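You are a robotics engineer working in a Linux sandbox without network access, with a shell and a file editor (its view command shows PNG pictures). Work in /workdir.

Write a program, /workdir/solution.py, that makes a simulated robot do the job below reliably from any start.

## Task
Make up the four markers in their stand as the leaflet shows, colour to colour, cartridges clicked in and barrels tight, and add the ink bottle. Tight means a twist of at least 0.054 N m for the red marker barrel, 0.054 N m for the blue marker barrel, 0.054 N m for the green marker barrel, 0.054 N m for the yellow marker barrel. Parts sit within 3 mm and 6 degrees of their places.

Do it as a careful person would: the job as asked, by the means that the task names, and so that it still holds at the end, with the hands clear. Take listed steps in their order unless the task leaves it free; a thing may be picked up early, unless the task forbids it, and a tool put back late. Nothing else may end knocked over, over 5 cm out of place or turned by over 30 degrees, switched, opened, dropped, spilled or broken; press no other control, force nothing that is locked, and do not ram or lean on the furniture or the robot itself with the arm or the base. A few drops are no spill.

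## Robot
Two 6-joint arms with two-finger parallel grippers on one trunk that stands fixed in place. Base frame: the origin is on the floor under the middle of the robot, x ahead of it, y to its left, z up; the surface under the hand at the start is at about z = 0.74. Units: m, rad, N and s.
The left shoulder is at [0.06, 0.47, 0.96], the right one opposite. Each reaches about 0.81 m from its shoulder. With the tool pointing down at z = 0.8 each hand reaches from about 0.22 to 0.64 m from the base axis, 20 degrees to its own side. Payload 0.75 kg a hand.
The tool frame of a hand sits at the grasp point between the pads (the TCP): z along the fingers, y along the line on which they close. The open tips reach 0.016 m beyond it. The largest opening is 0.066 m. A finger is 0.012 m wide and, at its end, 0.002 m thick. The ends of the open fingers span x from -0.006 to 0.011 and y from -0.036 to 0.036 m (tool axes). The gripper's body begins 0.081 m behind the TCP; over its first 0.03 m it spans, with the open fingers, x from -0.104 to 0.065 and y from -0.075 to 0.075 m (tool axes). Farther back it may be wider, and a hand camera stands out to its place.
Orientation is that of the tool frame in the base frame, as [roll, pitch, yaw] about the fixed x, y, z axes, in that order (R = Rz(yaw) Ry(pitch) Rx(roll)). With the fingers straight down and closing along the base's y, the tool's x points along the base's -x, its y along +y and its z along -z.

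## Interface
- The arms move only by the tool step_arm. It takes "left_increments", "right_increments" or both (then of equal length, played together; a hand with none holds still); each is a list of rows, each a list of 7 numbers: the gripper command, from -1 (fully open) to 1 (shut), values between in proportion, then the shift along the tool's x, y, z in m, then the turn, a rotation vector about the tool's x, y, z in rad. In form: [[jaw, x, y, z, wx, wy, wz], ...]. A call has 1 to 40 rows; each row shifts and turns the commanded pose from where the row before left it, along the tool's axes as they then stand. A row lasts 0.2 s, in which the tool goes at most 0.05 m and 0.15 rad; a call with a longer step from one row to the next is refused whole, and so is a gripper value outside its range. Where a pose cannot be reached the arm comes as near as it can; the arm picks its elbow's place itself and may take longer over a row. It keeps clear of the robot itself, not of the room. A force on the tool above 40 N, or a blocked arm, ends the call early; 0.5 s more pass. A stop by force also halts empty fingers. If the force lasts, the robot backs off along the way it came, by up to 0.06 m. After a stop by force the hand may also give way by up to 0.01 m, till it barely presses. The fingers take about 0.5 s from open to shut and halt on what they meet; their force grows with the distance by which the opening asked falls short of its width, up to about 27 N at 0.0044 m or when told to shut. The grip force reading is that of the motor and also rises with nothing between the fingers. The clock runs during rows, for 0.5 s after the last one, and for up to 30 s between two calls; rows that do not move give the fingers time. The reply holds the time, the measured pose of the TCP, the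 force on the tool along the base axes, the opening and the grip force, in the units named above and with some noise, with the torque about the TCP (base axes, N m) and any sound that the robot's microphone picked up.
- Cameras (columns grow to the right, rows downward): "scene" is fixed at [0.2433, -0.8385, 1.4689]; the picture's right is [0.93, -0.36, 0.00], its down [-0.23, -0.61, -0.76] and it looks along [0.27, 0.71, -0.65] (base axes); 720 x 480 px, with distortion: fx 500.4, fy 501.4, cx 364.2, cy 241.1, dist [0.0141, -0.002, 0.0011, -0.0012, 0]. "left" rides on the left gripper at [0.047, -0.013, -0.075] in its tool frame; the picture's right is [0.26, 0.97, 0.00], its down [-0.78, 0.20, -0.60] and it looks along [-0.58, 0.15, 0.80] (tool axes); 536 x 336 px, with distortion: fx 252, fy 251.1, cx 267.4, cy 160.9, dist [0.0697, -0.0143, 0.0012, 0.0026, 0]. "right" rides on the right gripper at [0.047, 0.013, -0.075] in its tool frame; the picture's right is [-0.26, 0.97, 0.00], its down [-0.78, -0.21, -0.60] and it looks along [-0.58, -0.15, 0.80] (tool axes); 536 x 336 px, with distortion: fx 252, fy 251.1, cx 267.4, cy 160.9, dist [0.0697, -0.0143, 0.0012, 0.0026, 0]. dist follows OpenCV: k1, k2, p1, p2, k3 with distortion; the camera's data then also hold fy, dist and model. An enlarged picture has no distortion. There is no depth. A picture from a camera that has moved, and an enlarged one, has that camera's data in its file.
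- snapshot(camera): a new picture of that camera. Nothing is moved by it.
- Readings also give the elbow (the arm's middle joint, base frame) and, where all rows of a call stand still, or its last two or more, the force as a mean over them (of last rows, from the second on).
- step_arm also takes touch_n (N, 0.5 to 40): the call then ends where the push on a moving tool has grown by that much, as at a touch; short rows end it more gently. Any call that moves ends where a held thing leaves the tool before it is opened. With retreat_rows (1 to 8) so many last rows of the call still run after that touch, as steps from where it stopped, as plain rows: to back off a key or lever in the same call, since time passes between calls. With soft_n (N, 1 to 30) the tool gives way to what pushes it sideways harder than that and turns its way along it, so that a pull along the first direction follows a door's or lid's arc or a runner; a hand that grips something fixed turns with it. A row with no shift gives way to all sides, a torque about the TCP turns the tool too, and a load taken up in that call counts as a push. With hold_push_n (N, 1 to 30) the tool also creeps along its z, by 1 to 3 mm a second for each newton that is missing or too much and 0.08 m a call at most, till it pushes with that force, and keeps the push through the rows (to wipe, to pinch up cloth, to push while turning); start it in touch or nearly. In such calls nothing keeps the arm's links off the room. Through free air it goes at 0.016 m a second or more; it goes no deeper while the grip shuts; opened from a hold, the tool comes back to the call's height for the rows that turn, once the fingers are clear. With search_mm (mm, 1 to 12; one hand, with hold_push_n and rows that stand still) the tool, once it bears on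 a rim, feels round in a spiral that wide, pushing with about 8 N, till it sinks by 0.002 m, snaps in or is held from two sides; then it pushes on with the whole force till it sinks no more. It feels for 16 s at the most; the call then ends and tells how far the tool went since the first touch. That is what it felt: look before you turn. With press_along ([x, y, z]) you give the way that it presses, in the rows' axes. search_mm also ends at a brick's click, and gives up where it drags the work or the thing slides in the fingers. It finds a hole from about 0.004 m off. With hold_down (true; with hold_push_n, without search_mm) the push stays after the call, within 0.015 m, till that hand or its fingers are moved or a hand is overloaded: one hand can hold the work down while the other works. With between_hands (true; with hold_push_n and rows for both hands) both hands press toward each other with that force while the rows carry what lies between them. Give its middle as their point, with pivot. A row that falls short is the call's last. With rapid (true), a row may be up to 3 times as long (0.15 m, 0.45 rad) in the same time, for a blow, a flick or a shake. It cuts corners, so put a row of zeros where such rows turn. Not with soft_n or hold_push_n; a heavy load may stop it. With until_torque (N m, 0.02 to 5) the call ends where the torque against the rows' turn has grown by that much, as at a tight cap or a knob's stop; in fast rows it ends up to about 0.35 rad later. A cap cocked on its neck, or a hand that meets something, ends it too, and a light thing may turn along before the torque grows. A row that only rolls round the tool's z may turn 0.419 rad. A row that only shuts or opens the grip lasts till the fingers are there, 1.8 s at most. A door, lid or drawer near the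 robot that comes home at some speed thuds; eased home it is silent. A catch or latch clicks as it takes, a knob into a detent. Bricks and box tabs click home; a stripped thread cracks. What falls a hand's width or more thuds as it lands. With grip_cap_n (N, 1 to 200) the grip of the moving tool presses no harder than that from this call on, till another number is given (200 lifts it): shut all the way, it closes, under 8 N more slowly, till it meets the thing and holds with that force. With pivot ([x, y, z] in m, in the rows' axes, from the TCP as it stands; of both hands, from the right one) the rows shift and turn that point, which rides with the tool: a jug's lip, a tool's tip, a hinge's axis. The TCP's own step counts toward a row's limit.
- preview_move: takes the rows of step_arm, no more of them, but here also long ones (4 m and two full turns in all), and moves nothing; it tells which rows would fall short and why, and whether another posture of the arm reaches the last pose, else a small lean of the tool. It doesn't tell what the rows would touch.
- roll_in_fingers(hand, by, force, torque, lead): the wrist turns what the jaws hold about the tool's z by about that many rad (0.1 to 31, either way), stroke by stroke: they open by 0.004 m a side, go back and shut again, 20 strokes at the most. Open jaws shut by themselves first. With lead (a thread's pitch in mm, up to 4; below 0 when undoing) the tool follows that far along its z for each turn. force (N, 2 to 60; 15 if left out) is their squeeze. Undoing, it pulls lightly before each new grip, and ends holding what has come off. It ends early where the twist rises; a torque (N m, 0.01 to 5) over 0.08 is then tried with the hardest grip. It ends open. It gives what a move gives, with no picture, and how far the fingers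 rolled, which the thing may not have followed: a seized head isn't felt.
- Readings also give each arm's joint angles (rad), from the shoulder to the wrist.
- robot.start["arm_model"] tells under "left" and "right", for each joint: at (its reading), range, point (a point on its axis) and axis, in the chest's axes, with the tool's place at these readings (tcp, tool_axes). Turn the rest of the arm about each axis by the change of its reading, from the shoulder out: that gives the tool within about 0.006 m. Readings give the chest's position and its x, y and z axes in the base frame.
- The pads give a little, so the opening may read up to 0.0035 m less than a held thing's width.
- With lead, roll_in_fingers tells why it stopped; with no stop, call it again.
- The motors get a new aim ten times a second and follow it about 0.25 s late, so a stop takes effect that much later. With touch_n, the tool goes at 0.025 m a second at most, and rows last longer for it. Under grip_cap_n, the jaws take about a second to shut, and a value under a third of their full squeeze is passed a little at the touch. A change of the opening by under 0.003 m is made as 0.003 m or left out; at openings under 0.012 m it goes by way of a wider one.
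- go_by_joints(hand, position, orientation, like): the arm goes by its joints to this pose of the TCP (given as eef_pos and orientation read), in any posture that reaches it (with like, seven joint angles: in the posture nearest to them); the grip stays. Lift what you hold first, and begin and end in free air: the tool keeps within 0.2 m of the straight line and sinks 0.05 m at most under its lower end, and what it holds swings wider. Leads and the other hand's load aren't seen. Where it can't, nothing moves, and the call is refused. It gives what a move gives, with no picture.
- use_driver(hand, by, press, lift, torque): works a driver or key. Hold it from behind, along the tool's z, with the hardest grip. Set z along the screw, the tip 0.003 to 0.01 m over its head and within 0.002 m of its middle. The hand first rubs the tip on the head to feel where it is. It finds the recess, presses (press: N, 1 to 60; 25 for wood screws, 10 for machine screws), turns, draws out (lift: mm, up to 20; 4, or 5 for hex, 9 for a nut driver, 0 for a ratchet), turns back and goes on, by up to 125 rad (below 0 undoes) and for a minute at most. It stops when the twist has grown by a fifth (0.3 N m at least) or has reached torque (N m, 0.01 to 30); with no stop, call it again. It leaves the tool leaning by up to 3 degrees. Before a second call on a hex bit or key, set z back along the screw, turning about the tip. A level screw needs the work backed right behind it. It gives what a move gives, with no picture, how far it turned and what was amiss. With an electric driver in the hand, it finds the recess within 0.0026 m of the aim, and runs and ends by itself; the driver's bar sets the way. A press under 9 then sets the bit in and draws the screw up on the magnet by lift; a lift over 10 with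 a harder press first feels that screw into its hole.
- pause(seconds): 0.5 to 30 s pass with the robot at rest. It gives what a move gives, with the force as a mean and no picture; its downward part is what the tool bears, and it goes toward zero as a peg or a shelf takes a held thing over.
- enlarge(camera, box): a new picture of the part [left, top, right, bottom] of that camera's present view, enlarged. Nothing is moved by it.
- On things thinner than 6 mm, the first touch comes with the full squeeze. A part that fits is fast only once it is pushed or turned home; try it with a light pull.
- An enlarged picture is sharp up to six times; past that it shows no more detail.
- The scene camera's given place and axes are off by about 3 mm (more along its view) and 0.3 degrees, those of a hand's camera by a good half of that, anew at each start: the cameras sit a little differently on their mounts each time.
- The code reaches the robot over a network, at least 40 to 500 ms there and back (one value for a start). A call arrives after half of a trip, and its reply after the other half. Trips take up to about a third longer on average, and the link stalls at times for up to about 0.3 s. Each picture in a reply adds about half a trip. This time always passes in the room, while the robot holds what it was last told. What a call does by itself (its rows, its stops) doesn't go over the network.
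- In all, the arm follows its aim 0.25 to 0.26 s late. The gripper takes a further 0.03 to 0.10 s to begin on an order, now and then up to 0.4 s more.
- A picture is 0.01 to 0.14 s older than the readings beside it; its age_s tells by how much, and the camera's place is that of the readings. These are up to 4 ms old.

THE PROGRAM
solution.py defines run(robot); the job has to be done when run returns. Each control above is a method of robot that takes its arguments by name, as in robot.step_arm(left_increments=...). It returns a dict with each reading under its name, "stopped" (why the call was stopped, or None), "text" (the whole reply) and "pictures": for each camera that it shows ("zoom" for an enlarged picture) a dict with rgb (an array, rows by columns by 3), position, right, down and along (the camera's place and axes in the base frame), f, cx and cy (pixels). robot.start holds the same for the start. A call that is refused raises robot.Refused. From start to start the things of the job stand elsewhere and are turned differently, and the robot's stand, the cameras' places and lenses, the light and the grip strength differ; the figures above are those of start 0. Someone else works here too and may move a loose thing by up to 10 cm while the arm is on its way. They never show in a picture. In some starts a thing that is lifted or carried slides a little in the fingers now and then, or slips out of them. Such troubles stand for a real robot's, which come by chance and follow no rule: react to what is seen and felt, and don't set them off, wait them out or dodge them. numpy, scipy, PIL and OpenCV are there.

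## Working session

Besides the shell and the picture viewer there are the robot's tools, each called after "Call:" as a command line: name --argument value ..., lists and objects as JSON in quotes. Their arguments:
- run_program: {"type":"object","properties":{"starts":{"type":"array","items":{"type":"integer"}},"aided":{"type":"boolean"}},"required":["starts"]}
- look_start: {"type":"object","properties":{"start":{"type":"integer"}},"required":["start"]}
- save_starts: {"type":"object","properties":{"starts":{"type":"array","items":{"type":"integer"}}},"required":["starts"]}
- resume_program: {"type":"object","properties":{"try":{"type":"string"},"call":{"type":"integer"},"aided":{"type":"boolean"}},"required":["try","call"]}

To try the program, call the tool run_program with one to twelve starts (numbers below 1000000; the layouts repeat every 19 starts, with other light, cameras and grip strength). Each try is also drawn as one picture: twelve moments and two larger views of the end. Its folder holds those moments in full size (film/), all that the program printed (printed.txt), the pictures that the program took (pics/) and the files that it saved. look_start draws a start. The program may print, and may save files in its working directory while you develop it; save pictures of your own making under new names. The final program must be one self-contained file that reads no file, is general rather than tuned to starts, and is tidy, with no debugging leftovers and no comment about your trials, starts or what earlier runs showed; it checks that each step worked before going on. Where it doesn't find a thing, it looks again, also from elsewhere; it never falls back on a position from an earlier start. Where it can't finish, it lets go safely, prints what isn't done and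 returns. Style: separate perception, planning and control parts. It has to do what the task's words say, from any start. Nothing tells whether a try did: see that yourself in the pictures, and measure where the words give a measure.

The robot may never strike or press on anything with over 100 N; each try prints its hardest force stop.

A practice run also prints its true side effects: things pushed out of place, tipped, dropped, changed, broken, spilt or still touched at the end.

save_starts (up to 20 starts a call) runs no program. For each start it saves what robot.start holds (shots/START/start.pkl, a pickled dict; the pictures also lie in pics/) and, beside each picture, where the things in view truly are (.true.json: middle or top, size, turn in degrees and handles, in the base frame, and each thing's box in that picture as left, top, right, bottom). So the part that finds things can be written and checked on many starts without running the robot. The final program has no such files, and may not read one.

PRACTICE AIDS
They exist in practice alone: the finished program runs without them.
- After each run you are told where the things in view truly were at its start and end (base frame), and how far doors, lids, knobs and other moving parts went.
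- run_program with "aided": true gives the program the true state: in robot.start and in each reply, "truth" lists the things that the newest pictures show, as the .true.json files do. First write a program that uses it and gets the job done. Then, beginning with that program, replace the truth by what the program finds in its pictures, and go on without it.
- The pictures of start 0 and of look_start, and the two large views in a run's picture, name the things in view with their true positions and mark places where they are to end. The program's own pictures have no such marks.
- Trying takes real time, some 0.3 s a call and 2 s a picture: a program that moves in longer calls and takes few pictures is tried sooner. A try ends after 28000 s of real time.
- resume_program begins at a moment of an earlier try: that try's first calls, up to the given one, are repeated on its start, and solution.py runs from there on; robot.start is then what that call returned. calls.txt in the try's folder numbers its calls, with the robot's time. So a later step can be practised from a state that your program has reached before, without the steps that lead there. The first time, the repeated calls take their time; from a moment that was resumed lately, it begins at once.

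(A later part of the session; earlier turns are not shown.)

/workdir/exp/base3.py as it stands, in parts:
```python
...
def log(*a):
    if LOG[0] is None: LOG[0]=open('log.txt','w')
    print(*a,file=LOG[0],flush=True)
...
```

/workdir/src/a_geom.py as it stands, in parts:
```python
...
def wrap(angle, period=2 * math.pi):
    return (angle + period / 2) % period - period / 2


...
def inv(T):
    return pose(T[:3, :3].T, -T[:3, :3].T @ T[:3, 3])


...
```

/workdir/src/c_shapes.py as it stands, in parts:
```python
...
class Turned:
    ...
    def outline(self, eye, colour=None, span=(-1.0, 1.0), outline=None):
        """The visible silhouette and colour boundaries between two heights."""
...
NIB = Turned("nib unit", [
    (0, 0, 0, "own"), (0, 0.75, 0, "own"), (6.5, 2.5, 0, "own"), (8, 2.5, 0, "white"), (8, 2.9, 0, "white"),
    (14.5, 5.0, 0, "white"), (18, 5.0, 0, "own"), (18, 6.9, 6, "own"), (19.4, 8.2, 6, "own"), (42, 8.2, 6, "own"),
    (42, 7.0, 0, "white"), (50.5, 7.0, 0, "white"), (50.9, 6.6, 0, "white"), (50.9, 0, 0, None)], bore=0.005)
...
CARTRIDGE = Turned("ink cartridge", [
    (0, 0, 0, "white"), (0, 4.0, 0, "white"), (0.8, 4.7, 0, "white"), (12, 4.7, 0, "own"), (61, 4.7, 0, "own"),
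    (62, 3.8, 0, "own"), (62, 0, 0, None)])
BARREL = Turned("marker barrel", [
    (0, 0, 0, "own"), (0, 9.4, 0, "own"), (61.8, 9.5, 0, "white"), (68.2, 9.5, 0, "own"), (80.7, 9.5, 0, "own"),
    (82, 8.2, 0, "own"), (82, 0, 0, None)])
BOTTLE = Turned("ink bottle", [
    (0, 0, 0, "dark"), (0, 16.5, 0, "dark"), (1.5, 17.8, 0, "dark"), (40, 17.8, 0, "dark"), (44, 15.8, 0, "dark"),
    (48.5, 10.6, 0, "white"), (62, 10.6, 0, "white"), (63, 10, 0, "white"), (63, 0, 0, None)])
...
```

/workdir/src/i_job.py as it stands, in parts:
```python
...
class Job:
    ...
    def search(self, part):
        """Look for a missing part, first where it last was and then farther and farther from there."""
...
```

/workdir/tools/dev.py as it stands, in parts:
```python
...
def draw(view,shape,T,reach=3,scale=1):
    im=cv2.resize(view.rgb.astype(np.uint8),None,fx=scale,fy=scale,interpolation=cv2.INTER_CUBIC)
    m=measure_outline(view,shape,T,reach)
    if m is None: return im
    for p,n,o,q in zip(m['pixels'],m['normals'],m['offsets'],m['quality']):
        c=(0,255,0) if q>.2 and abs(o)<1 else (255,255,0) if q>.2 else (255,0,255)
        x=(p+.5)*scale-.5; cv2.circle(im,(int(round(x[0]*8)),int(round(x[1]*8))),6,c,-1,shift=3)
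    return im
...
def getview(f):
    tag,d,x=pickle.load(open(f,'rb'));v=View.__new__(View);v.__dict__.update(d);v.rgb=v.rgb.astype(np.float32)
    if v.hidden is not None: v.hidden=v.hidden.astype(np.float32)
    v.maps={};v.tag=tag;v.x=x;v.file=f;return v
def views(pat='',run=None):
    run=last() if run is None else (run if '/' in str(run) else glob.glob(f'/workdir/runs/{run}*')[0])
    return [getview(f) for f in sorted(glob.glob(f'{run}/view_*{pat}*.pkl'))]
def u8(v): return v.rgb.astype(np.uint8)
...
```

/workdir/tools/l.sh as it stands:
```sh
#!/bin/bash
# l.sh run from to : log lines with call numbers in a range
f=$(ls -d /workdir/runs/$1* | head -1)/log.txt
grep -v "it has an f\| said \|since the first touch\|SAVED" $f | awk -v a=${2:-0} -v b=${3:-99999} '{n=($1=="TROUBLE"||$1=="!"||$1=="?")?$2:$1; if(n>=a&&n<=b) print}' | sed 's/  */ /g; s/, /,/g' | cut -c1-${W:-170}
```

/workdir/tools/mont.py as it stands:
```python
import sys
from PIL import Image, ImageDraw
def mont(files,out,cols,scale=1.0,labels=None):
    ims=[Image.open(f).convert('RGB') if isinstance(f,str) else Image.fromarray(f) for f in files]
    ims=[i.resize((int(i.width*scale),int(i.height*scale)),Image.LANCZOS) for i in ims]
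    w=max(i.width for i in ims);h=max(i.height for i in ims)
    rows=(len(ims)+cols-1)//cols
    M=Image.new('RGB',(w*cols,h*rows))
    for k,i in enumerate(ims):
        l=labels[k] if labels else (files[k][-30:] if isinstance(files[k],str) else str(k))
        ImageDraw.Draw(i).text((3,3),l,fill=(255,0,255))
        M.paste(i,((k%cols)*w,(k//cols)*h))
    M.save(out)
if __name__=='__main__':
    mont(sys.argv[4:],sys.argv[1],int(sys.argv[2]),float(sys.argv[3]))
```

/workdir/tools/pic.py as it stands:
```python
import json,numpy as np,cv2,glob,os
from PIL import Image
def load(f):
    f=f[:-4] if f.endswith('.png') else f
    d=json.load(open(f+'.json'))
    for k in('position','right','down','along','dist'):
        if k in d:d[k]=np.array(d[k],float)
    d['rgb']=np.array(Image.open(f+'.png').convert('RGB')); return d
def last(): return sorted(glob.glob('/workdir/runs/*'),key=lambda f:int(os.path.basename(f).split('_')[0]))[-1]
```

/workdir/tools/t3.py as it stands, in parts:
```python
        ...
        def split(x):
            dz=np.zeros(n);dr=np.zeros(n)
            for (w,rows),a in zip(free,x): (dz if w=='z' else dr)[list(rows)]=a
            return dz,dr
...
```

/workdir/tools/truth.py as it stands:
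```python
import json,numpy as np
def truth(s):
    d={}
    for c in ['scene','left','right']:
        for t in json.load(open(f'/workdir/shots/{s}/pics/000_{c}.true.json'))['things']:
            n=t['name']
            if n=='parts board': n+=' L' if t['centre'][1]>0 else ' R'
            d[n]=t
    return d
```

```bash
cd /workdir; cat src/f_shove.py; for r in runs/040_start*; do echo $r; grep TROUBLE $r/log.txt | sed "s/\['.*'\(.*\)', '\(.*\)'\]/[\1 \2]/; s/TROUBLE //; s/trouble //" | cut -c1-110 | head -24; done
```

```text
# ======================================================================
# Planning: sliding the stand. Points on the table are complex numbers; a place is a middle and a heading.
# ======================================================================

STAND_GYRATION = 0.124   # the lever at which the stand turns as readily as it slides
FINGERTIP = np.array([0.003, 0.0, TIP_Z])
STROKE_STEP, STROKE_STEPS = 0.0125, 14
HOLE_LEAN = 0.36   # fingers that lean more ride up out of a hole


def planar(points):
    points = np.asarray(points)
    return points[..., 0] + 1j * points[..., 1]


def spatial(point, height=0.0):
    return np.array([point.real, point.imag, height])


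def on_stand(middles, headings, points):
    return np.asarray(middles)[..., None] + np.exp(1j * np.asarray(headings))[..., None] * points


def outside(points, half):
    return np.maximum(np.abs(points.real) - half[0], np.abs(points.imag) - half[1])


def corners(half):
    return np.array([a * half[0] + 1j * b * half[1] for a in (-1, 1) for b in (-1, 1)])


def crowding(scene, middles, headings):
    """How far the stand at each of many places intrudes on the other things, or strays from the safe part of the table."""
    own = on_stand(middles, headings, corners(STAND_HALF))
    terms = [own.real.max(-1) - scene.back, scene.front + 0.06 - middles.real, BODY_FRONT + 0.02 - own.real.min(-1)]
    for board in scene.boards.values():
        middle, turn = planar(board[:3, 3]), planar(board[:3, 0])
        terms.append(0.004 - outside((own - middle) / turn, BOARD_HALF).min(-1))
        local = (middle + turn * corners(BOARD_HALF) - middles[..., None]) * np.exp(-1j * headings)[..., None]
        terms.append(0.004 - outside(local, STAND_HALF).min(-1))
    for part in scene.things():
        if not part.in_stand and not scene.on_board(part.middle):
            local = (planar(part.middle) - middles) * np.exp(-1j * headings)
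            terms.append(part.shape.length / 2 + 0.01 - outside(local, STAND_HALF))
    return np.maximum(np.max(terms, 0), 0.0)


def within_reach(scene, parts, reaches):
    """A measure of how far places are from having some parts' seats over the table and within each (arm, distance)."""
    def shortfall(middles, headings):
        sockets = on_stand(middles, headings, np.array([scene.socket(part) for part in parts]))
        terms = [np.abs(sockets - planar(kin.shoulder)).max(-1) - reach for kin, reach in reaches]
        return np.max(terms + [max(scene.front, BODY_FRONT + 0.09) - sockets.real.min(-1)], 0)
    return shortfall


def near_to(stand):
    """A measure of how far places are from being about a given one."""
    def shortfall(middles, headings):
        turn = wrap(headings - heading(stand[:3, 0]))
        return np.maximum(np.abs(middles - planar(stand[:3, 3])) - 0.035, 0.1 * (np.abs(turn) - 0.35))
    return shortfall


def contacts(scene):
    """The ways to slide the stand: a point of it, a direction, a wall's inward normal (0 in a hole) and a cost."""
    holes = {"bottle": (RECESS_X, 0.0), "red": (SOCKET_X["red"], 0.5)}
    ways = [(x, np.exp(1j * angle), 0, cost) for name, (x, cost) in holes.items() if name not in scene.filled()
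            for angle in np.arange(24) * math.pi / 12]
    walls = [(x - normal * STAND_HALF[1], normal) for normal in (1j, -1j) for x in np.linspace(-0.11, 0.11, 7)]
    walls += [(1j * y - normal * STAND_HALF[0], normal) for normal in (1, -1) for y in (-0.02, 0.0, 0.02)]
    ways += [(point, normal * np.exp(1j * angle), normal, 0.2) for point, normal in walls for angle in (-0.35, 0.0, 0.35)]
    return [np.array(column) for column in zip(*ways)]


def slide(scene, arms, middles, headings):
    """Places and costs after every step of every straight stroke from each of some places (step, place, stroke)."""
    points, directions, normals, costs = contacts(scene)
    way = on_stand(0j, headings, directions)
    tip = on_stand(middles, headings, points)
    middles, headings = middles[:, None], headings[:, None]
    allowed, worst, trail = crowding(scene, middles, headings), np.zeros(way.shape), []
    awkward = np.zeros((len(arms), *way.shape))
    for step in range(STROKE_STEPS):
        across = 1j * points * np.exp(1j * headings)
        force = way - across * (across.conj() * way).real / (STAND_GYRATION ** 2 + np.abs(points) ** 2)
        slipping = (force * (normals * np.exp(1j * headings)).conj()).real < 0.88 * np.abs(force * normals)
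        middles = middles + STROKE_STEP * force
        headings = headings + STROKE_STEP * (across.conj() * force).real / STAND_GYRATION ** 2
        worst = np.maximum(worst, 100 * (crowding(scene, middles, headings) - allowed) + 99 * slipping)
        for k, kin in enumerate(arms):
            for at in (tip + way * STROKE_STEP * (step + 1), tip - way * 0.02 * np.abs(normals)):
                out = at - planar(kin.shoulder)
                lean = np.maximum(np.abs(out) - 0.575, 0) / 0.2
                overhang = lean * np.maximum(-(way.conj() * out).real / np.abs(out), 0)
                beyond = (lean > np.where(normals, 0.75, HOLE_LEAN)) | (overhang > 0.45) | (at.real < BODY_FRONT + 0.025)
                awkward[k] = np.maximum(awkward[k], overhang + 0.5 * lean + 99 * beyond)
        trail.append((middles, headings, 1 + costs + 0.03 * step + worst + awkward.min(0)))
    return [np.array(column) for column in zip(*trail)]


class Stroke:
    """A straight run of the shut fingers, in a hole of the stand or against its side."""

    def __init__(self, scene, contact, steps, middle, heading_after):
        point, direction, normal, _ = (column[contact] for column in contacts(scene))
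        self.way = scene.stand[:3, :3] @ spatial(direction)
        self.in_hole, self.stand = normal == 0, stand_pose([middle.real, middle.imag, heading_after])
        play, depth = (-0.005, 0.02) if not self.in_hole else (0.012, 0.010) if point == RECESS_X else (0.0, 0.006)
        at = apply(scene.stand, spatial(point, -depth))
        self.start = at if self.in_hole else at - 0.022 * (scene.stand[:3, :3] @ spatial(normal))
        self.stations = [at + self.way * play, at + self.way * (play + steps * STROKE_STEP)]
        self.kin = self.R = None

    def tools(self, R):
        return [pose(R, point) @ pose(p=-FINGERTIP) for point in (self.start, *self.stations)]

    def has_room(self, scene, R):
        points, before, room = hand_points(0.0), scene.stand, True
        for stand, T in zip((before, before, self.stand), self.tools(R)):
            scene.put_stand(stand)
            room = (room and scene.clearance(apply(T, points), ["stand", "floor"], 0.009) > 0.008
                    and scene.clearance(apply(T, points[points[:, 2] < -0.03]), (), 0.009) > 0.008)
        scene.put_stand(before)
        return room

    def choose_hand(self, scene, arms):
        """Find the arm and the orientation that suit the stroke best. Returns whether there are any."""
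        options = []
        for lean, azimuth, spin in itertools.product(np.radians([0, 10, 20, 30, 40, 50]), np.arange(12) * math.pi / 6,
                                                     np.arange(8) * math.pi / 4):
            R = pointing(azimuth, lean, spin)
            overhang = -R[:, 2] @ self.way + 0.1 * (1 - R[:, 0] @ self.way)
            if overhang > 0.55 or (self.in_hole and lean > HOLE_LEAN) or (azimuth and not lean) or not self.has_room(scene, R):
                continue
            first, _, last = self.tools(R)
            for kin in arms:
                joints = [kin.inverse(T, 0.05) for T in (raised(first, 0.06), first, last, raised(last, 0.06))]
                if all(q is not None for q in joints) and np.ptp(joints, axis=0).max() < 0.9:
                    ease = min(0.2, *(kin.leeway(q) for q in joints))
                    options.append((3 * ease - 2 * max(overhang, 0) - 0.3 * lean - 0.1 * abs(joints[1][5]), kin, R))
        if options:
            _, self.kin, self.R = best_of(options)
        return bool(options)


def next_stroke(scene, arms, shortfall):
    """The first stroke of the cheapest run of strokes that does away with a shortfall, or None."""
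    middles, headings = planar(scene.stand[None, :3, 3]), np.array([heading(scene.stand[:3, 0])])
    idle, spent, firsts = 100 * (shortfall(middles, headings)[0] + 0.015), np.zeros(1), None
    for depth in range(4):
        middles, headings, costs = slide(scene, arms, middles, headings)
        spent = (costs + spent[:, None]).ravel()
        if depth == 0:
            openings, best = (middles[:, 0], headings[:, 0]), np.full(spent.shape, math.inf)
        firsts = np.arange(len(spent)) if depth == 0 else np.broadcast_to(firsts[:, None], costs.shape).ravel()
        middles, headings = middles.ravel(), headings.ravel()
        total = spent + 100 * np.maximum(shortfall(middles, headings) + 0.015, 0) + 100 * crowding(scene, middles, headings)
        total += 40 * np.maximum(BODY_FRONT + 0.1 - on_stand(middles, headings, corners(STAND_HALF)).real.min(-1), 0)
        np.minimum.at(best, firsts, total)
        order = np.argsort(total)[:6000]
        cells = np.round(np.column_stack([middles.real, middles.imag, 0.12 * headings])[order] / 0.02)
        beam = order[np.sort(np.unique(cells, axis=0, return_index=True)[1])[:60]]
        middles, headings, spent, firsts = middles[beam], headings[beam], spent[beam], firsts[beam]
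    for first in np.argsort(best)[:25]:
        step, contact = np.unravel_index(first, openings[0].shape)
        stroke = Stroke(scene, contact, step + 1, openings[0][step, contact], openings[1][step, contact])
        if best[first] < idle + 4 and stroke.choose_hand(scene, arms):
            return stroke
    return None
runs/040_start0
310 the blue nib unit didn't go in [deliver insert]
680 the blue ink cartridge didn't go in [deliver insert]
717 the blue ink cartridge doesn't show in its seat [deliver check_seat]
863 the stand isn't where it was [view_stand stand_in]
872 the stand isn't where it was [view_stand stand_in]
880 the stand isn't where it was [view_stand stand_in]
900 the blue ink cartridge isn't where it was [fetch inspect]
914 the blue ink cartridge isn't where it was [fetch inspect]
1163 the yellow marker barrel isn't down in its seat [deliver check_seat]
1215 the yellow marker barrel isn't down in its seat [deliver check_seat]
runs/040_start1
542 the red nib unit didn't go in [deliver insert]
1188 the yellow marker barrel isn't down in its seat [deliver check_seat]
runs/040_start11
257 the red nib unit didn't go in [deliver insert]
317 the red nib unit didn't go in [deliver insert]
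465 the green nib unit didn't go in [deliver insert]
728 the red ink cartridge doesn't show in its seat [deliver check_seat]
929 the red ink cartridge isn't where it was [fetch inspect]
942 the red ink cartridge isn't where it was [fetch inspect]
955 the red ink cartridge isn't where it was [fetch inspect]
968 the red ink cartridge isn't where it was [fetch inspect]
981 the red ink cartridge isn't where it was [fetch inspect]
994 the red ink cartridge isn't where it was [fetch inspect]
1047 the blue marker barrel isn't down in its seat [deliver check_seat]
1200 the yellow marker barrel isn't down in its seat [deliver check_seat]
1349 the yellow marker barrel isn't down in its seat [deliver check_seat]
1377 the yellow marker barrel didn't go in [deliver insert]
1418 the yellow marker barrel isn't down in its seat [deliver check_seat]
runs/040_start12
381 the yellow nib unit didn't go in [deliver insert]
463 the yellow nib unit didn't go in [deliver insert]
556 the yellow nib unit didn't go in [deliver insert]
994 the yellow ink cartridge didn't go in [deliver insert]
1402 the yellow marker barrel didn't go in [deliver insert]
1641 the ink bottle doesn't show in its seat [deliver check_seat]
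1677 the ink bottle isn't where it was [fetch inspect]
1710 the ink bottle isn't where it was [fetch inspect]
1743 the ink bottle isn't where it was [fetch inspect]
1776 the ink bottle isn't where it was [fetch inspect]
1809 the ink bottle isn't where it was [fetch inspect]
1842 the ink bottle isn't where it was [fetch inspect]
runs/040_start4
451 the green nib unit didn't go in [deliver insert]
721 the stand isn't where it was [align stand_in]
957 the green marker barrel didn't go in [deliver insert]
1262 the ink bottle didn't go in [deliver insert]
runs/040_start7
511 the fingers didn't get to the red nib unit [fetch take]
541 the fingers didn't get to the red nib unit [fetch take]
571 the fingers didn't get to the red nib unit [fetch take]
686 the blue nib unit doesn't show in its seat [deliver check_seat]
819 the blue nib unit isn't where it was [fetch inspect]
945 the red nib unit isn't where it was [fetch inspect]
1328 the green ink cartridge doesn't show in its seat [deliver check_seat]
1416 the green ink cartridge isn't in the fingers [fetch check_held]
1434 the green ink cartridge isn't where it was [fetch inspect]
1444 there is no way to take the green ink cartridge ['advance', 'fetch']
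1456 the green ink cartridge isn't where it was [fetch inspect]
1466 there is no way to take the green ink cartridge ['advance', 'fetch']
1475 there is no way to take the green ink cartridge ['advance', 'fetch']
1701 the yellow marker barrel isn't held as it should be [approach_seat check_held]
1710 the yellow marker barrel isn't held as it should be [approach_seat check_held]
1719 the yellow marker barrel isn't held as it should be [approach_seat check_held]
1771 the yellow marker barrel can't be put in as it is held [insert approach_seat]
1778 the yellow marker barrel can't be handed over as it is held [deliver receive]
1781 the yellow marker barrel can't be handed over as it is held [deliver receive]
1809 the stand isn't where it was [view_stand stand_in]
1883 the stand isn't where it was [view_stand stand_in]
1906 the stand isn't to be found ['recover', 'locate_stand']
1909 the stand isn't where it was [view_stand stand_in]
1951 the yellow marker barrel isn't down in its seat [deliver check_seat]
```

```bash
cd /workdir; W=150 tools/l.sh 040_start0 1128 1163; echo; W=150 tools/l.sh 040_start11 1015 1047; echo;  W=150 tools/l.sh 040_start4 925 957
```

```text
 1129 inspect v157 ([3.0,-1.7,0.3,-0.3,0.1,0.0],0.89,133) ([0.442,-0.508,0.789],-89.0,0)
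1129 pick yellow marker barrel R merit 2.58 tilt 10 open 35 1925.7
 1134 lower r [-0.1,-0.6,1.2] lag [1,22,7,-4,-3,-1] w 0.035
 1135 lower r [-0.5,-0.5,-1.0] lag [1,20,6,2,-3,-2] w 0.035
 1135 take r [-0.4,-0.5,-1.0] lag [1,20,6,2,-3,-2] w 0.035
 1136 shut r [-0.3,0.2,-1.6] lag [1,19,6,-2,1,1] w 0.018
 1137 lifted r [1.0,-0.1,2.3] lag [1,-15,-11,0,6,-5] w 0.018
 1138 held v158 ([-0.1,0.7,-0.8,-0.1,-0.1,-0.0],0.97,111) ([0.443,-0.509,0.837],-89.0,1)
 1140 stand v159 ([0.4,0.0,-0.8,0.1,0.0,-0.2],1.0,129) 
 1142 held v160 ([-0.4,0.2,0.2,-0.0,0.3,0.0],0.86,98) ([0.481,-0.091,0.911],34.0,0)
 1144 stand v161 ([-0.7,-0.2,-0.0,-0.0,-0.0,0.1],0.99,64) 
 1147 align r [-0.2,0.2,-2.3] lag [-1,-29,9,-4,-11,2] w 0.018
 1150 align r [-0.0,0.2,-0.8] lag [2,-15,-3,-1,6,4] w 0.018
 1151 align r [0.4,-1.3,0.1] lag [-1,30,-3,0,6,1] w 0.018
 1155 stand v162 ([-0.0,-0.3,-0.3,-0.2,0.1,0.1],0.99,230) 
 1156 seat v163 ([0.7,-0.2,7.8,1.3,-0.6,0.0],0.91,136) ([0.4,-2.7,9.0],1.0,1)
 1159 stand v164 ([0.7,-0.0,-0.2,-0.2,-0.1,-0.1],0.94,236) 
 1160 seat v165 ([-1.1,-0.5,8.4,1.5,0.1,0.0],0.91,138) ([0.4,-2.7,9.0],1.0,1)
 1162 stand v166 ([-0.8,0.8,1.1,-0.0,0.3,-0.1],1.0,233) 
 1163 seat v167 ([0.0,-1.1,8.3,1.4,0.5,0.0],0.9,82) ([0.4,-2.7,9.0],1.0,1)
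TROUBLE 1163 trouble the yellow marker barrel isn't down in its seat ['advance','deliver','check_seat']

 1015 stand v148 ([-0.5,0.3,0.2,-0.1,0.2,0.0],0.95,195) 
 1017 held v149 ([-0.3,0.2,-0.0,0.1,0.2,-0.0],0.79,85) ([0.4,-0.093,0.907],125.0,1)
 1019 stand v150 ([-0.2,-0.2,0.0,-0.1,0.1,0.1],0.94,214) 
 1021 align r [0.1,0.1,-2.5] lag [-2,14,17,-1,-5,6] w 0.018
 1026 align r [0.0,0.6,-3.1] lag [3,12,15,-6,-3,10] w 0.018
 1031 align r [-1.2,-0.3,-4.2] lag [-2,13,12,-1,-6,0] w 0.018
 1032 lower r [-0.2,0.3,11.8] lag [-2,18,12,-2,-4,2] w 0.018
 1033 lower r [0.1,0.3,11.8] lag [-2,25,12,0,-9,1] w 0.018
 1034 press r [-0.2,0.4,8.8] lag [0,27,12,0,0,1] w 0.018
 1039 stand v151 ([0.2,0.3,0.1,-0.1,0.1,-0.0],0.9,175) 
 1040 seat v152 ([-1.5,-0.4,8.4,-0.7,-0.8,-0.0],0.78,117) ([-2.7,1.2,9.0],-26.0,1)
 1043 stand v153 ([0.1,-0.1,-0.4,-0.2,-0.1,0.1],0.88,241) 
 1044 seat v154 ([-1.6,0.8,8.5,0.0,-1.2,-0.0],0.93,140) ([-2.7,1.2,9.0],-26.0,1)
 1046 stand v155 ([-0.5,-0.2,-0.8,0.2,-0.2,-0.1],0.93,234) 
 1047 seat v156 ([-1.5,-0.3,8.7,-0.2,-0.7,0.0],0.93,131) ([-2.7,1.2,9.0],-26.0,1)
TROUBLE 1047 trouble the blue marker barrel isn't down in its seat ['advance','deliver','check_seat']

 925 twist 0.174 
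 926 twist 0.173 
 927 twist 0.174 
 928 twist 0.214 
 929 twist 0.214 
 930 twist 0.242 
 932 screwed 18.93784688076976 True
 936 stand v135 ([0.5,0.8,-0.1,-0.0,0.1,-0.0],0.98,175) 
 937 seat v136 ([0.3,-0.6,-0.7,-0.1,0.0,0.0],0.74,111) ([0.0,0.0,-0.0],-22.0,0)
937 done blue marker barrel ([0.0,0.0,-0.0],-22.0,0) 1734.6 cpu 73
 940 inspect v137 ([7.2,2.9,-3.1,2.2,-6.0,0.1],0.78,116) ([0.36,-0.384,0.789],-82.0,0)
940 pick green marker barrel R merit 2.64 tilt 0 open 35 1744.2
 945 lower r [-0.4,0.4,1.1] lag [2,19,11,-7,-6,6] w 0.0347
 946 lower r [-0.1,-1.1,0.0] lag [2,19,11,0,-7,1] w 0.0347
 946 take r [0.0,-0.9,0.0] lag [2,19,11,0,-7,1] w 0.0347
 947 shut r [-0.2,-0.8,-0.2] lag [1,19,10,1,-7,-1] w 0.018
 948 lifted r [1.2,1.2,1.4] lag [-1,-17,-3,1,1,-4] w 0.0178
 949 held v138 ([0.8,-0.6,-0.8,-0.5,-0.8,-0.0],0.91,103) ([0.36,-0.383,0.836],-81.0,1)
 951 stand v139 ([0.2,-1.0,-0.6,0.1,-0.0,0.1],0.95,134) 
 953 held v140 ([-0.2,0.4,1.1,-0.1,0.2,0.0],0.79,89) ([0.378,-0.059,0.91],68.0,0)
 955 stand v141 ([-0.6,0.3,-0.5,-0.1,0.0,-0.2],0.99,199) 
 956 align r [0.1,0.0,-1.3] lag [-1,19,7,-4,-4,0] w 0.0178
 957 align r [-1.3,1.4,1.1] lag [0,14,20,-4,-16,-6] w 0.0178
TROUBLE 957 trouble the green marker barrel didn't go in ['advance','deliver','insert']
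```

```bash
cd /workdir; W=110 tools/l.sh 040_start0 283 310; echo; W=110 tools/l.sh 040_start4 425 451; echo;  W=110 tools/l.sh 040_start12 350 381 | head -24
```

```text
 286 align r [-0.9,-0.8,-5.6] lag [2,20,3,-10,5,3] w 0.0152
 290 align r [0.6,1.4,-3.4] lag [2,15,6,4,2,4] w 0.0152
 291 lower r [0.9,2.8,16.7] lag [1,21,6,5,3,3] w 0.0152
 292 press r [-0.7,1.9,11.1] lag [2,29,13,19,-2,0] w 0.0152
 293 press r [-0.7,1.8,11.2] lag [5,34,14,15,0,3] w 0.0152
 300 align r [-0.2,0.9,-5.6] lag [2,18,5,-6,0,7] w 0.0152
 304 align r [-0.7,-1.4,-5.2] lag [2,19,0,-5,0,11] w 0.0152
 305 lower r [-0.6,-1.0,14.0] lag [2,23,0,-5,-1,9] w 0.0152
 306 lower r [0.4,-0.1,13.8] lag [2,30,0,-3,-1,8] w 0.0152
 307 press r [0.6,0.0,10.9] lag [3,34,12,24,3,-1] w 0.0152
TROUBLE 310 trouble the blue nib unit didn't go in ['advance','deliver','insert']

 425 press r [1.3,-0.4,10.9] lag [-4,35,14,-20,-5,-1] w 0.0151
 432 align r [0.1,0.9,-7.8] lag [2,14,9,1,-9,-2] w 0.0151
 436 align r [-0.4,-0.2,-6.6] lag [2,14,11,4,-4,1] w 0.0151
 437 lower r [-0.4,-0.3,13.7] lag [3,21,8,1,-6,0] w 0.0151
 438 press r [-0.0,-0.2,10.5] lag [-3,34,14,-24,-7,1] w 0.0151
 445 align r [-1.0,0.2,-5.6] lag [0,16,3,4,-6,-4] w 0.0151
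 446 lower r [-0.2,1.3,13.8] lag [1,20,3,2,-4,-2] w 0.0151
 447 lower r [-0.0,1.5,13.7] lag [1,27,3,-1,-9,-3] w 0.0151
 448 press r [0.2,1.4,10.6] lag [-2,33,15,-23,-7,0] w 0.0151
TROUBLE 451 trouble the green nib unit didn't go in ['advance','deliver','insert']

 350 press l [-2.3,5.2,7.2] lag [0,39,15,-12,20,1] w 0.0175
 356 align l [0.2,-0.2,2.0] lag [2,-22,0,19,4,-17] w 0.0175
 361 align l [0.7,0.8,-3.0] lag [0,19,7,19,-10,-26] w 0.0175
 362 lower l [0.9,0.8,17.5] lag [0,26,6,27,-14,-31] w 0.0175
 363 press l [-0.8,2.8,11.8] lag [-1,37,17,14,14,-18] w 0.0175
 364 press l [-1.3,3.5,11.7] lag [0,39,17,-6,21,-1] w 0.0175
 371 align l [0.9,-0.2,-5.7] lag [3,21,-2,13,-12,-11] w 0.0175
 375 align l [-1.2,-0.3,-3.4] lag [6,20,-2,-15,-3,12] w 0.0175
 376 lower l [-0.4,-0.6,18.0] lag [6,26,-1,-4,-14,4] w 0.0175
 377 press l [-1.9,1.4,11.6] lag [1,38,10,-20,24,12] w 0.0175
 378 press l [-2.9,2.6,11.5] lag [0,40,18,-1,14,-3] w 0.0175
 381 align l [-0.4,0.6,3.6] lag [4,35,-22,-3,1,-3] w 0.0175
TROUBLE 381 trouble the yellow nib unit didn't go in ['advance','deliver','insert']
```

```bash
cd /workdir; cat tools/dev.py | head -40; cat > tools/t18.py <<'E'
exec(open('/workdir/tools/dev.py').read())
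import re
for r in sorted(glob.glob('/workdir/runs/040_start*')):
    L=open(r+'/log.txt').read().splitlines();name=r.split('/')[-1]
    V={int(v.file.split('view_')[1][:3]):v for v in views('held',name)}
    for i,l in enumerate(L):
        m=re.match(r'\s*(\d+) held v(\d+)',l)
        if m and V[int(m[2])].x['kind']=='nib unit' and any(' align ' in x for x in L[i:i+4]):
            v=V[int(m[2])];g=inv(v.tool)@v.x['T'];y=g[1,:3]
            roll=math.degrees(wrap(math.atan2(y[1],y[0])-math.pi/6,math.pi/3))
            seq=[]
            for x in L[i+1:]:
                if ' press ' in x: p=re.search(r'\[(.*?)\].* w (.*)',x);seq.append(p[1].split(',')[2].strip());w=p[2];arm=x.split()[2]
                if 'TROUBLE' in x or ' seat ' in x: break
            if seq: print(name[4:],m[1],arm,'w',w,'roll',round(roll,1),'side',round(math.degrees(math.asin(y[2])),1),'lean',round(math.degrees(math.atan2(-g[0,2],-g[2,2]))),' '.join(seq),'FAIL' if 'TROUBLE' in x else '')
E
python3 tools/t18.py
```

```text
import sys,pickle,glob,os
sys.path.insert(0,'/workdir/tools')
from pic import load,last,Image
from mont import mont
from truth import truth
import numpy as np
np.set_printoptions(precision=4,suppress=True,linewidth=200)
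for _f in sorted(glob.glob('/workdir/src/[a-z]_*.py')): exec(compile(open(_f).read(),_f,'exec'))
def rpose(r,h): return pose(Rotation.from_euler('xyz',r[h+'_orientation']).as_matrix(),r[h+'_eef_pos'])
def rq(r,h): return np.array(r[h+'_joint angles'])[[0,1,3,4,5,6]]
def draw(view,shape,T,reach=3,scale=1):
    im=cv2.resize(view.rgb.astype(np.uint8),None,fx=scale,fy=scale,interpolation=cv2.INTER_CUBIC)
    m=measure_outline(view,shape,T,reach)
    if m is None: return im
    for p,n,o,q in zip(m['pixels'],m['normals'],m['offsets'],m['quality']):
        c=(0,255,0) if q>.2 and abs(o)<1 else (255,255,0) if q>.2 else (255,0,255)
        x=(p+.5)*scale-.5; cv2.circle(im,(int(round(x[0]*8)),int(round(x[1]*8))),6,c,-1,shift=3)
    return im
def groups(view,shape,T,reach=3,acc=None):
    m=measure_outline(view,shape,T,reach)
    mm=1000*np.linalg.norm(apply(inv(view.frame)@T,m['points']),axis=1)/view.focal[0]
    out={}
    for t in sorted(set(m['tags'])):
        k=(m['tags']==t)&(m['quality']>.2)
        if k.sum()>1:
            out[t]=round(float(np.median(m['offsets'][k]*mm[k])),2)
            if acc is not None: acc.setdefault(t,[]).append(out[t])
    return out
def getview(f):
    tag,d,x=pickle.load(open(f,'rb'));v=View.__new__(View);v.__dict__.update(d);v.rgb=v.rgb.astype(np.float32)
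    if v.hidden is not None: v.hidden=v.hidden.astype(np.float32)
    v.maps={};v.tag=tag;v.x=x;v.file=f;return v
def views(pat='',run=None):
    run=last() if run is None else (run if '/' in str(run) else glob.glob(f'/workdir/runs/{run}*')[0])
    return [getview(f) for f in sorted(glob.glob(f'{run}/view_*{pat}*.pkl'))]
def u8(v): return v.rgb.astype(np.uint8)
def rectify(v,o,u,w,ur,wr,k,grid=10,gamma=1):
    U,W=np.meshgrid(np.arange(ur[0],ur[1],1/k),np.arange(wr[1],wr[0],-1/k))
    P=np.asarray(o)+U[...,None]*np.asarray(u)/1000+W[...,None]*np.asarray(w)/1000
    im=(255*(v.sample(v.pixels(P))/255)**gamma).astype(np.uint8).copy();g=im.copy()
start0 151 r w 0.0152 roll 1.0 side 1.6 lean 16 9.9 10.2 6.3 4.3 2.9 
start0 227 r w 0.0152 roll -0.4 side -1.0 lean 16 10.1 11.0 10.1 10.1 11.1 11.1 11.2 10.9 FAIL
start0 319 r w 0.0152 roll 0.3 side -0.1 lean 14 7.8 6.7 -1.3 
start0 405 r w 0.0152 roll 0.6 side 0.2 lean 16 9.7 6.7 3.9 2.8 
start0 487 r w 0.0152 roll 0.1 side -0.5 lean 15 11.0 -0.8 Traceback (most recent call last):
  File "/workdir/tools/t18.py", line 8, in <module>
    if m and V[int(m[2])].x['kind']=='nib unit' and any(' align ' in x for x in L[i:i+4]):
             ~^^^^^^^^^^^
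KeyError: 46
```

```bash
cd /workdir; sed -i "s/if m and V\[int(m\[2\])\]/if m and int(m[2]) in V and V[int(m[2])]/; s/views('held',name)/views('held',r)/" tools/t18.py; python3 tools/t18.py
```

```text
start0 151 r w 0.0152 roll 1.0 side 1.6 lean 16 9.9 10.2 6.3 4.3 2.9 
start0 227 r w 0.0152 roll -0.4 side -1.0 lean 16 10.1 11.0 10.1 10.1 11.1 11.1 11.2 10.9 FAIL
start0 319 r w 0.0152 roll 0.3 side -0.1 lean 14 7.8 6.7 -1.3 
start0 405 r w 0.0152 roll 0.6 side 0.2 lean 16 9.7 6.7 3.9 2.8 
start0 487 r w 0.0152 roll 0.1 side -0.5 lean 15 11.0 -0.8 
start1 188 r w 0.0153 roll -0.4 side -0.6 lean 16 10.5 12.6 12.9 8.4 0.7 
start1 295 r w 0.0153 roll 0.4 side -1.1 lean 16 7.4 7.0 7.7 6.7 -1.0 
start1 374 r w 0.0153 roll 0.0 side -0.8 lean 17 -1.1 
start1 456 r w 0.0153 roll -0.4 side -0.4 lean 16 11.0 7.4 6.1 8.2 7.0 10.8 10.9 10.9 10.7 10.6 FAIL
start1 551 r w 0.0151 roll -0.1 side 0.4 lean 16 11.8 9.3 9.0 12.2 0.3 
start11 175 r w 0.0152 roll 0.2 side -0.0 lean 16 11.6 11.4 8.9 8.6 9.1 8.2 17.2 7.2 6.6 10.9 FAIL
start11 266 r w 0.0152 roll 0.3 side 0.5 lean 13 12.6 11.7 11.5 7.9 6.5 8.8 8.2 FAIL
start11 326 r w 0.0152 roll 0.2 side 0.2 lean 7 2.9 1.1 0.8 
start11 383 r w 0.0152 roll -0.3 side -0.2 lean 16 9.2 11.3 10.7 10.7 11.5 8.7 8.2 11.4 11.4 FAIL
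start11 474 r w 0.0152 roll 0.0 side -0.4 lean 16 -0.4 
start11 541 r w 0.0152 roll -0.0 side -0.3 lean 16 11.5 -0.4 
start11 610 r w 0.0152 roll 0.5 side -0.1 lean 16 11.8 11.7 2.3 -0.2 -0.2 
start12 154 r w 0.0152 roll 0.3 side -0.2 lean 16 11.2 11.1 11.3 11.3 5.7 2.8 0.2 -0.8 
start12 250 r w 0.0152 roll 0.7 side 1.3 lean 15 -1.1 
start12 291 l w 0.0175 roll -29.8 side -0.5 lean 48 11.1 7.3 7.2 11.9 11.3 10.8 7.9 7.2 11.8 11.7 11.6 11.5 FAIL
start12 392 l w 0.0175 roll -28.9 side -0.0 lean 45 6.2 6.1 17.5 7.0 6.9 11.1 7.0 6.8 FAIL
start12 473 l w 0.0152 roll -27.3 side 0.2 lean 40 8.0 7.7 11.4 11.4 9.3 9.0 16.0 11.1 11.1 9.3 9.2 15.6 FAIL
start12 610 r w 0.0152 roll -0.9 side -1.9 lean 16 11.3 -0.3 
start12 699 r w 0.0152 roll -0.2 side -0.3 lean 16 11.1 11.1 11.0 11.2 11.0 11.0 5.8 2.5 -0.7 -1.1 
start4 130 r w 0.0151 roll -0.1 side -0.8 lean 15 -1.1 
start4 183 r w 0.0151 roll -0.2 side -0.8 lean 16 10.9 10.8 -1.2 
start4 256 r w 0.0151 roll 0.2 side -0.4 lean 16 11.5 11.4 11.0 11.1 -0.6 -0.6 
start4 370 r w 0.0151 roll 0.0 side -1.0 lean 17 10.9 10.9 10.7 10.7 10.9 10.5 10.6 FAIL
start4 460 r w 0.0151 roll 0.8 side -1.0 lean 16 4.2 -0.8 -1.0 
start7 354 r w 0.0152 roll 0.2 side -0.3 lean 17 11.5 -0.5 
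start7 594 r w 0.0152 roll -20.7 side -0.4 lean 65 11.3 10.7 9.2 8.9 13.9 11.6 8.1 6.2 5.3 8.0 3.9 3.4 
start7 730 r w 0.0152 roll 0.1 side 0.5 lean 17 11.1 6.8 4.4 2.1 -0.7 -0.8 
start7 864 l w 0.0152 roll 0.7 side 0.9 lean 16 10.8 10.8 10.8 10.7 10.6 10.7 -1.2 
start7 999 r w 0.0152 roll -0.3 side -0.7 lean 16 11.3 11.8 11.4 11.3 6.0 2.1 -0.5 -0.5 
```

```bash
cd /workdir; grep -l "search_mm" exp/*.py tools/*.py 2>/dev/null; grep -l "hold_push_n" exp/*.py; ls exp runs | tr '\n' ' '; echo; grep -h "search_mm" exp/*.py | cut -c1-220 | head; cat exp/h1.py | head -50
```

```text
exp/e21.py
exp: base1.py base2.py base3.py e1.py e10.py e11.py e12.py e13.py e14.py e15.py e16.py e17.py e18.py e19.py e2.py e20.py e21.py e22.py e23.py e3.py e4.py e5.py e6.py e7.py e8.py e9.py f1.py f2.py g1.py g2.py h1.py  runs: 002_start9 003_start9 004_start9 005_start14 005_start7 006_start12 007_start12 008_start0 008_start1 008_start2 009_start0 010_start0 011_start0 011_start10 011_start2 012_start4 013_start4 014_start10 015_start1 015_start12 015_start7 016_start10 017_start10 018_start10 019_start10 020_start10 021_start10 022_start10 023_start10 024_start10 025_start10 026_start10 027_start10 028_start10 029_start10 030_start10 031_start10 032_start10 033_start10 034_start10 035_start10 036_start0 036_start11 036_start12 036_start17 037_start17 038_start9 039_start9 040_start0 040_start1 040_start11 040_start12 040_start4 040_start7 041_start11 041_start12 042_start11 043_start0 043_start11 043_start7 
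        print(said(R.feel(-EZ,5,search_mm=2)));dbg('felt',R,seated);keep(k,'felt',R.look());print(rel(k,p));save(k,'felt',HL,HR,sc)
def run(robot):
    job=JOB[0]=Job(robot);out={}
    job.scene.stand=stand_pose([.5,0,0]);e6=np.eye(6)[5]
    for h,P,tilt in ((job.right,[.45,-.08,.90],.26),(job.left,[.45,-.08,.90],.55)):
        a=h.arm;h.partner.arm.swing(h.partner.rest_joints())
        T0=pose(pointing(heading(np.array(P)-h.kin.shoulder)+.3,tilt,0.2),P);foot=PAD+T0[:3,:3].T@(-EZ*.053)
        for rep in range(2):
          for mode in 'ABCDEFG':
            a.swing(h.kin.inverse(raised(T0,.06)));a.glide(raised(T0,.03),.005);rec=[]
            for n in range(14):
                gap=a.gap_to(T0,foot);rec.append(gap.copy());dz=.001 if mode=='F' else .002;gap[2]=-dz
                q=a.joints;J=a.kin.jacobian(q,foot)
                if mode in 'AB':
                    tol=np.array([.0005,.0005,.001,.025,.025,.025])
                    step=best_nudge(J/tol[:,None],gap/tol,a.sense,a.friction(q)[1]);sense=np.where(step,np.sign(step),a.sense)
                    aim=a.aim+step+.8*(a.lead(q,sense)-a.lead(q,a.sense));a.sense=sense
                    a.send([aim] if mode=='A' else [aim+.03*e6,aim])
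                else:
                    g=dict(C=1,D=.7,E=.6,F=.8,G=.7)[mode]
                    step=np.linalg.solve(J,np.r_[gap[:2]*g,-dz,0,0,0]);aim=a.aim+step
                    if mode in 'DG':
                        sense=np.where(np.abs(step)>.0004,np.sign(step),a.sense);aim=aim+.6*(a.lead(q,sense)-a.lead(q,a.sense))*[1,1,1,0,0,0];a.sense=sense
                    a.send([aim+.03*e6,aim] if mode=='G' else [aim])
            out.setdefault((a.name,mode),[]).append(np.array(rec))
    pickle.dump(out,open('servo.pkl','wb'))
```

```bash
cd /workdir; cat exp/e21.py | cut -c1-260 | head -30; grep -l "since the first touch" runs/*/printed.txt runs/*/log.txt 2>/dev/null | head; grep -h "since the first touch" runs/0[12]*/printed.txt runs/03*/printed.txt runs/03*/log.txt 2>/dev/null | cut -c1-330 | head -12
```

```text
def run(robot):
    k,HL,HR,sc=restore(robot,'/workdir/runs/032_start10/state_pressed.pkl');L,R=HL.arm,HR.arm;QUIET.update({'meet','receive','shut','stand'})
    for c in('red',):
        p=sc.parts[BARREL,c];w=best_transfer(R.kin,sc,p);print(c,w.merit,np.degrees(angle_between(w.tool[:3,2],-EZ)))
        R.grip(w.opening);HR.inspect(p,w.tool);w=best_transfer(R.kin,sc,p);HR.take(p,w);HR.check_held()
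        turn=HR.approach_seat();goal=HR.align(turn,entry_height(BARREL)+HOVER);seated=raised(goal,-entry_height(BARREL)-HOVER)
        R.glide(raised(seated,.014),.006);R.settle(raised(seated,.014),apply(HR.grasp,[0,0,0]),(.0007,.0007,.003),free=False);dbg('down',R,seated);keep(k,'down',R.look());print(rel(k,p))
        save(k,'over',HL,HR,sc)
        print(said(R.feel(-EZ,5,search_mm=2)));dbg('felt',R,seated);keep(k,'felt',R.look());print(rel(k,p));save(k,'felt',HL,HR,sc)
        for i in range(3):
            r=k.call('roll_in_fingers',hand='right',by=6.3,force=20,torque=.07,lead=2.0);print(said(r['text']));dbg('rolled',R,seated);keep(k,'rolled',R.look());print(rel(k,p),rel(k,sc.parts[NIB,c]),tru(k,p.name))
        print(k.truth[p.name])
runs/027_start10/printed.txt
runs/028_start10/printed.txt
runs/030_start10/printed.txt
runs/031_start10/printed.txt
runs/033_start10/printed.txt
runs/038_start9/log.txt
right joints allow a turn about the tool's z of: [3.142, -2.793] | the right tool went since the first touch: [-0.0005, -0.0039, -0.0123] | stopped in row 3 (right hand): it sank and bears again, or is held from two sides; the commanded pose is now the measured one 9.7
right joints allow a turn about the tool's z of: [3.142, -2.793] | the right tool went since the first touch: [-0.0001, 0.0003, -0.0108] | stopped in row 3 (right hand): it sank and bears again, or is held from two sides; the commanded pose is now the measured one 4.4
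right joints allow a turn about the tool's z of: [3.142, -2.793] | the right tool went since the first touch: [0.0001, 0.0005, -0.0109] | stopped in row 3 (right hand): it sank and bears again, or is held from two sides; the commanded pose is now the measured one 4.1
  said 145 the right tool went since the first touch: [0.0002, -0.0003, -0.011] | stopped in row 3 (right hand): it sank and bears again, or is held from two sides; the commanded pose is now the measured one 
  said 151 the right tool went since the first touch: [-0.0011, 0.0007, -0.0065] | stopped in row 3 (right hand): it sank and bears again, or is held from two sides; the commanded pose is now the measured one 
  said 204 the right tool went since the first touch: [-0.0009, -0.0006, 0.0] 
  said 269 the right tool went since the first touch: [0.0006, 0.0003, -0.0111] | stopped in row 3 (right hand): it sank and bears again, or is held from two sides; the commanded pose is now the measured one 
  said 298 the left tool went since the first touch: [0.0007, -0.002, -0.0017] 
  said 334 the left tool went since the first touch: [0.0012, -0.0024, -0.002] 
the right tool went since the first touch: [0.0008, -0.0006, -0.0021]
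   ! 128 the right tool went since the first touch [-0.0008, -0.0028, -0.0121]
  128 said the right tool went since the first touch: [-0.0008, -0.0028, -0.0121] | stopped in row 3 (right hand): it sank and bears again, or is held from two sides; the commanded pose is now the measured one 
```

```bash
cd /workdir; W=130 tools/l.sh 040_start0 853 914; W=130 tools/l.sh 040_start4 715 721
```

```text
 856 lower l [0.6,-1.7,1.2] lag [-3,20,6,-5,-3,-7] w 0.0251
 857 lower l [1.3,-1.5,1.0] lag [-3,19,11,-5,-1,-4] w 0.0251
 858 lower l [-0.1,0.5,-1.5] lag [-3,19,8,-5,1,-1] w 0.0251
 858 take l [-0.2,0.5,-1.5] lag [-3,19,8,-5,1,-1] w 0.0251
 859 shut l [-0.1,0.4,-1.6] lag [-3,19,8,-3,2,-7] w 0.0084
 860 lifted l [0.0,-0.0,-1.6] lag [-4,-24,-5,-1,4,-2] w 0.0084
 861 held v122 ([-0.3,-1.9,0.3,-1.8,0.4,0.0],0.76,57) ([0.416,0.058,0.779],-115.0,90)
 863 stand v123 ([0.0,0.0,0.0,0.0,0.0,0.0],0.0,0) 
TROUBLE 863 trouble the stand isn't where it was ['advance','deliver','insert','approach_seat','view_stand','stand_in']
 869 locate v124 ([-0.3,0.3,-0.1,1.6,-0.2,-0.0],0.98,320) (([0.434,-0.065,0.76],-28.0,0),array([ 0.437 ,-0.0629,-0.4815]))
 872 stand v125 ([0.0,0.0,0.0,0.0,0.0,0.0],0.0,0) 
TROUBLE 872 trouble the stand isn't where it was ['advance','deliver','insert','approach_seat','view_stand','stand_in']
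 877 locate v126 ([0.1,-0.2,0.1,1.5,-0.3,-0.0],0.97,311) (([0.434,-0.065,0.76],-28.0,0),array([ 0.4371,-0.0631,-0.4816]))
 880 stand v127 ([0.0,0.0,0.0,0.0,0.0,0.0],0.0,0) 
TROUBLE 880 trouble the stand isn't where it was ['advance','deliver','insert','approach_seat','view_stand','stand_in']
 885 locate v128 ([-0.0,0.1,0.0,1.6,-0.3,0.0],0.97,315) (([0.434,-0.065,0.76],-28.0,0),array([ 0.4371,-0.063 ,-0.4816]))
 889 lower l [-0.4,0.6,0.9] lag [-1,21,4,-2,-3,-5] w 0.0084
 890 lower l [-0.4,0.7,0.6] lag [-1,20,3,-2,-2,-1] w 0.0084
 897 stock blue ink cartridge 0.59 [0.499 0.42 0.769] up [-6. 5. 24.]
 900 inspect v131 ([-20.8,0.1,0.1,66.6,58.1,68.6],0.92,105) ([0.505,0.415,0.745],83.0,90)
TROUBLE 900 trouble the blue ink cartridge isn't where it was ['advance','fetch','inspect']
 905 locate v132 ([0.1,-0.1,0.2,1.5,-0.3,-0.0],0.97,317) (([0.434,-0.065,0.76],-28.0,0),array([ 0.4371,-0.0631,-0.4817]))
 911 stock blue ink cartridge 0.63 [0.521 0.416 0.768] up [16. 1. 23.]
 914 inspect v135 ([-51.3,3.6,13.6,80.5,72.3,58.6],0.9,103) ([0.505,0.415,0.745],83.0,90)
TROUBLE 914 trouble the blue ink cartridge isn't where it was ['advance','fetch','inspect']
 715 held v102 ([1.3,-0.0,1.2,0.1,0.2,-0.0],0.96,78) ([0.514,0.18,0.812],-84.0,1)
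 717 stand v103 ([0.1,0.5,-0.3,-0.1,0.1,-0.1],1.0,105) 
 719 held v104 ([0.2,0.1,-0.0,0.3,-0.2,0.0],0.93,73) ([0.467,-0.111,0.845],-54.0,1)
 721 stand v105 ([0.1,0.0,-0.0,-0.0,-0.0,-0.1],1.0,14) 
TROUBLE 721 trouble the stand isn't where it was ['advance','deliver','insert','align','stand_in']
```

```bash
cd /workdir; cat > tools/mm.py <<'E'
exec(open('/workdir/tools/dev.py').read())
ims=[]
for a in sys.argv[1:]:
    r,ns=a.split(':')
    for n in ns.split(','):
        v=getview(glob.glob(f'/workdir/runs/{r}/view_{int(n):03d}_*.pkl')[0])
        K={k.kind:k for k in(NIB,CARTRIDGE,BARREL,BOTTLE)}.get(v.x.get('kind'));T=v.x.get('T')
        im=u8(v) if T is None or os.environ.get('RAW') else draw(v,(lambda e:K.outline(e,v.x['colour'])) if K else stand_outline,T)
        im=cv2.resize(im,(536,336),interpolation=cv2.INTER_AREA);cv2.putText(im,f'{r[4:]} {n} {v.tag}',(4,14),0,.5,(255,0,255),1);ims.append(im)
mont(ims,'v/a.png',min(3,len(ims)),float(os.environ.get('SC',.8)))
E
python3 tools/mm.py 040_start0:123,130,131 040_start4:105 040_start12:$(grep -m1 "^ *1677 inspect" runs/040_start12/log.txt | sed 's/.* v\([0-9]*\) .*/\1/') 040_start11:$(grep -m1 "^ *929 inspect" runs/040_start11/log.txt | sed 's/.* v\([0-9]*\) .*/\1/'); W=150 tools/l.sh 040_start12 1605 1680; W=150 tools/l.sh 040_start11 915 942
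```

```text
 1609 align r [0.2,0.4,-2.9] lag [0,18,-2,-10,-3,13] w 0.0198
 1609 align r [0.2,0.4,-2.9] lag [0,18,-2,-10,-3,13] w 0.0198
 1610 lower r [1.1,0.2,16.2] lag [1,20,-2,-6,-3,5] w 0.0198
 1611 lower r [2.1,-0.0,15.4] lag [1,24,-2,-2,-6,2] w 0.0198
 1612 press r [-3.9,1.7,10.9] lag [-1,40,9,30,8,2] w 0.0195
 1613 press r [-9.1,2.4,9.4] lag [-2,35,16,31,-1,0] w 0.0195
 1620 align r [-0.1,1.9,-5.8] lag [2,15,3,2,-4,4] w 0.0195
 1621 lower r [-0.1,2.0,15.1] lag [2,22,3,-9,-9,8] w 0.0195
 1622 press r [-5.7,1.0,9.9] lag [2,39,9,26,0,-10] w 0.0195
 1623 press r [-13.7,2.6,6.8] lag [-2,35,16,15,-2,6] w 0.0195
 1624 press r [-23.0,5.2,3.0] lag [-3,35,13,10,0,-2] w 0.0195
 1625 press r [-32.2,7.7,-2.1] lag [-1,31,16,3,1,8] w 0.0195
 1626 press r [-36.6,9.1,-4.6] lag [-1,30,17,26,4,-1] w 0.0195
 1627 press r [-40.9,10.5,-6.6] lag [2,32,17,16,5,3] w 0.0198
 1628 press r [-44.1,11.8,-8.1] lag [0,31,18,23,5,-2] w 0.0198
 1633 stand v193 ([-1.1,-1.2,-1.3,0.1,0.1,0.2],0.97,87) 
 1634 seat v194 ([0.0,-0.1,11.8,0.7,-0.6,0.0],0.23,23) ([4.3,16.6,0.5],1.0,56)
 1637 stand v195 ([1.5,2.2,0.6,0.1,-0.1,-0.0],0.87,138) 
 1638 seat v196 ([-0.8,0.0,-0.0,-0.3,-1.6,-0.0],0.2,18) ([4.3,16.6,0.5],1.0,56)
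 1640 stand v197 ([-0.2,0.0,0.6,0.0,0.3,-0.3],0.88,125) 
 1641 seat v198 ([-0.1,-0.3,11.9,1.2,0.7,-0.0],0.2,21) ([4.3,16.6,0.5],1.0,56)
TROUBLE 1641 trouble the ink bottle doesn't show in its seat ['advance','deliver','check_seat']
 1646 locate v199 ([-0.2,-0.7,-0.4,0.3,-0.5,0.2],0.74,203) (([0.558,-0.185,0.76],96.0,0),array([ 0.5532,-0.1853,1.6857]))
 1673 stock ink bottle 0.35 [ 0.524 -0.077 0.796] lying [-6. 0. -4.]
 1677 inspect v212 ([-0.3,2.9,-5.4,-4.1,0.9,-0.0],0.55,51) ([0.53,-0.077,0.8],97.0,56)
TROUBLE 1677 trouble the ink bottle isn't where it was ['advance','fetch','inspect']
 918 above r [-0.1,0.1,-0.5] lag [4,15,10,-5,-1,3] w 0.0212
 920 push 6 r [0.1,-0.1,-0.9] lag [0,26,14,1,1,0] w 0.008
 921 push 10 r [-0.0,-0.1,-1.3] lag [0,31,18,2,1,-1] w 0.008
 922 push 14 r [-0.1,-0.2,-1.3] lag [0,38,23,6,-1,1] w 0.008
 ! 923 heard snap
 923 push 18 r [-0.4,-0.2,-2.1] lag [1,42,28,3,-2,0] w 0.008
926 done yellow ink cartridge ([0.2,0.4,-0.0],-30.0,0) 1362.7 cpu 75
 929 inspect v124 ([4.1,-53.1,45.0,8.5,-126.9,-127.0],0.83,94) ([0.424,-0.053,0.785],-177.0,90)
TROUBLE 929 trouble the red ink cartridge isn't where it was ['advance','fetch','inspect']
 935 locate v125 ([-0.7,-0.0,0.8,-0.9,0.5,-0.2],0.99,300) (([0.356,-0.12,0.76],-148.0,0),array([ 0.3592,-0.1182,-2.5745]))
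 939 stock red ink cartridge 0.38 [ 0.425 -0.034 0.809] up [ 1. 19. 24.]
 942 inspect v128 ([3.7,-46.8,6.5,4.3,-125.7,-124.9],0.81,93) ([0.424,-0.053,0.785],-177.0,90)
TROUBLE 942 trouble the red ink cartridge isn't where it was ['advance','fetch','inspect']
```

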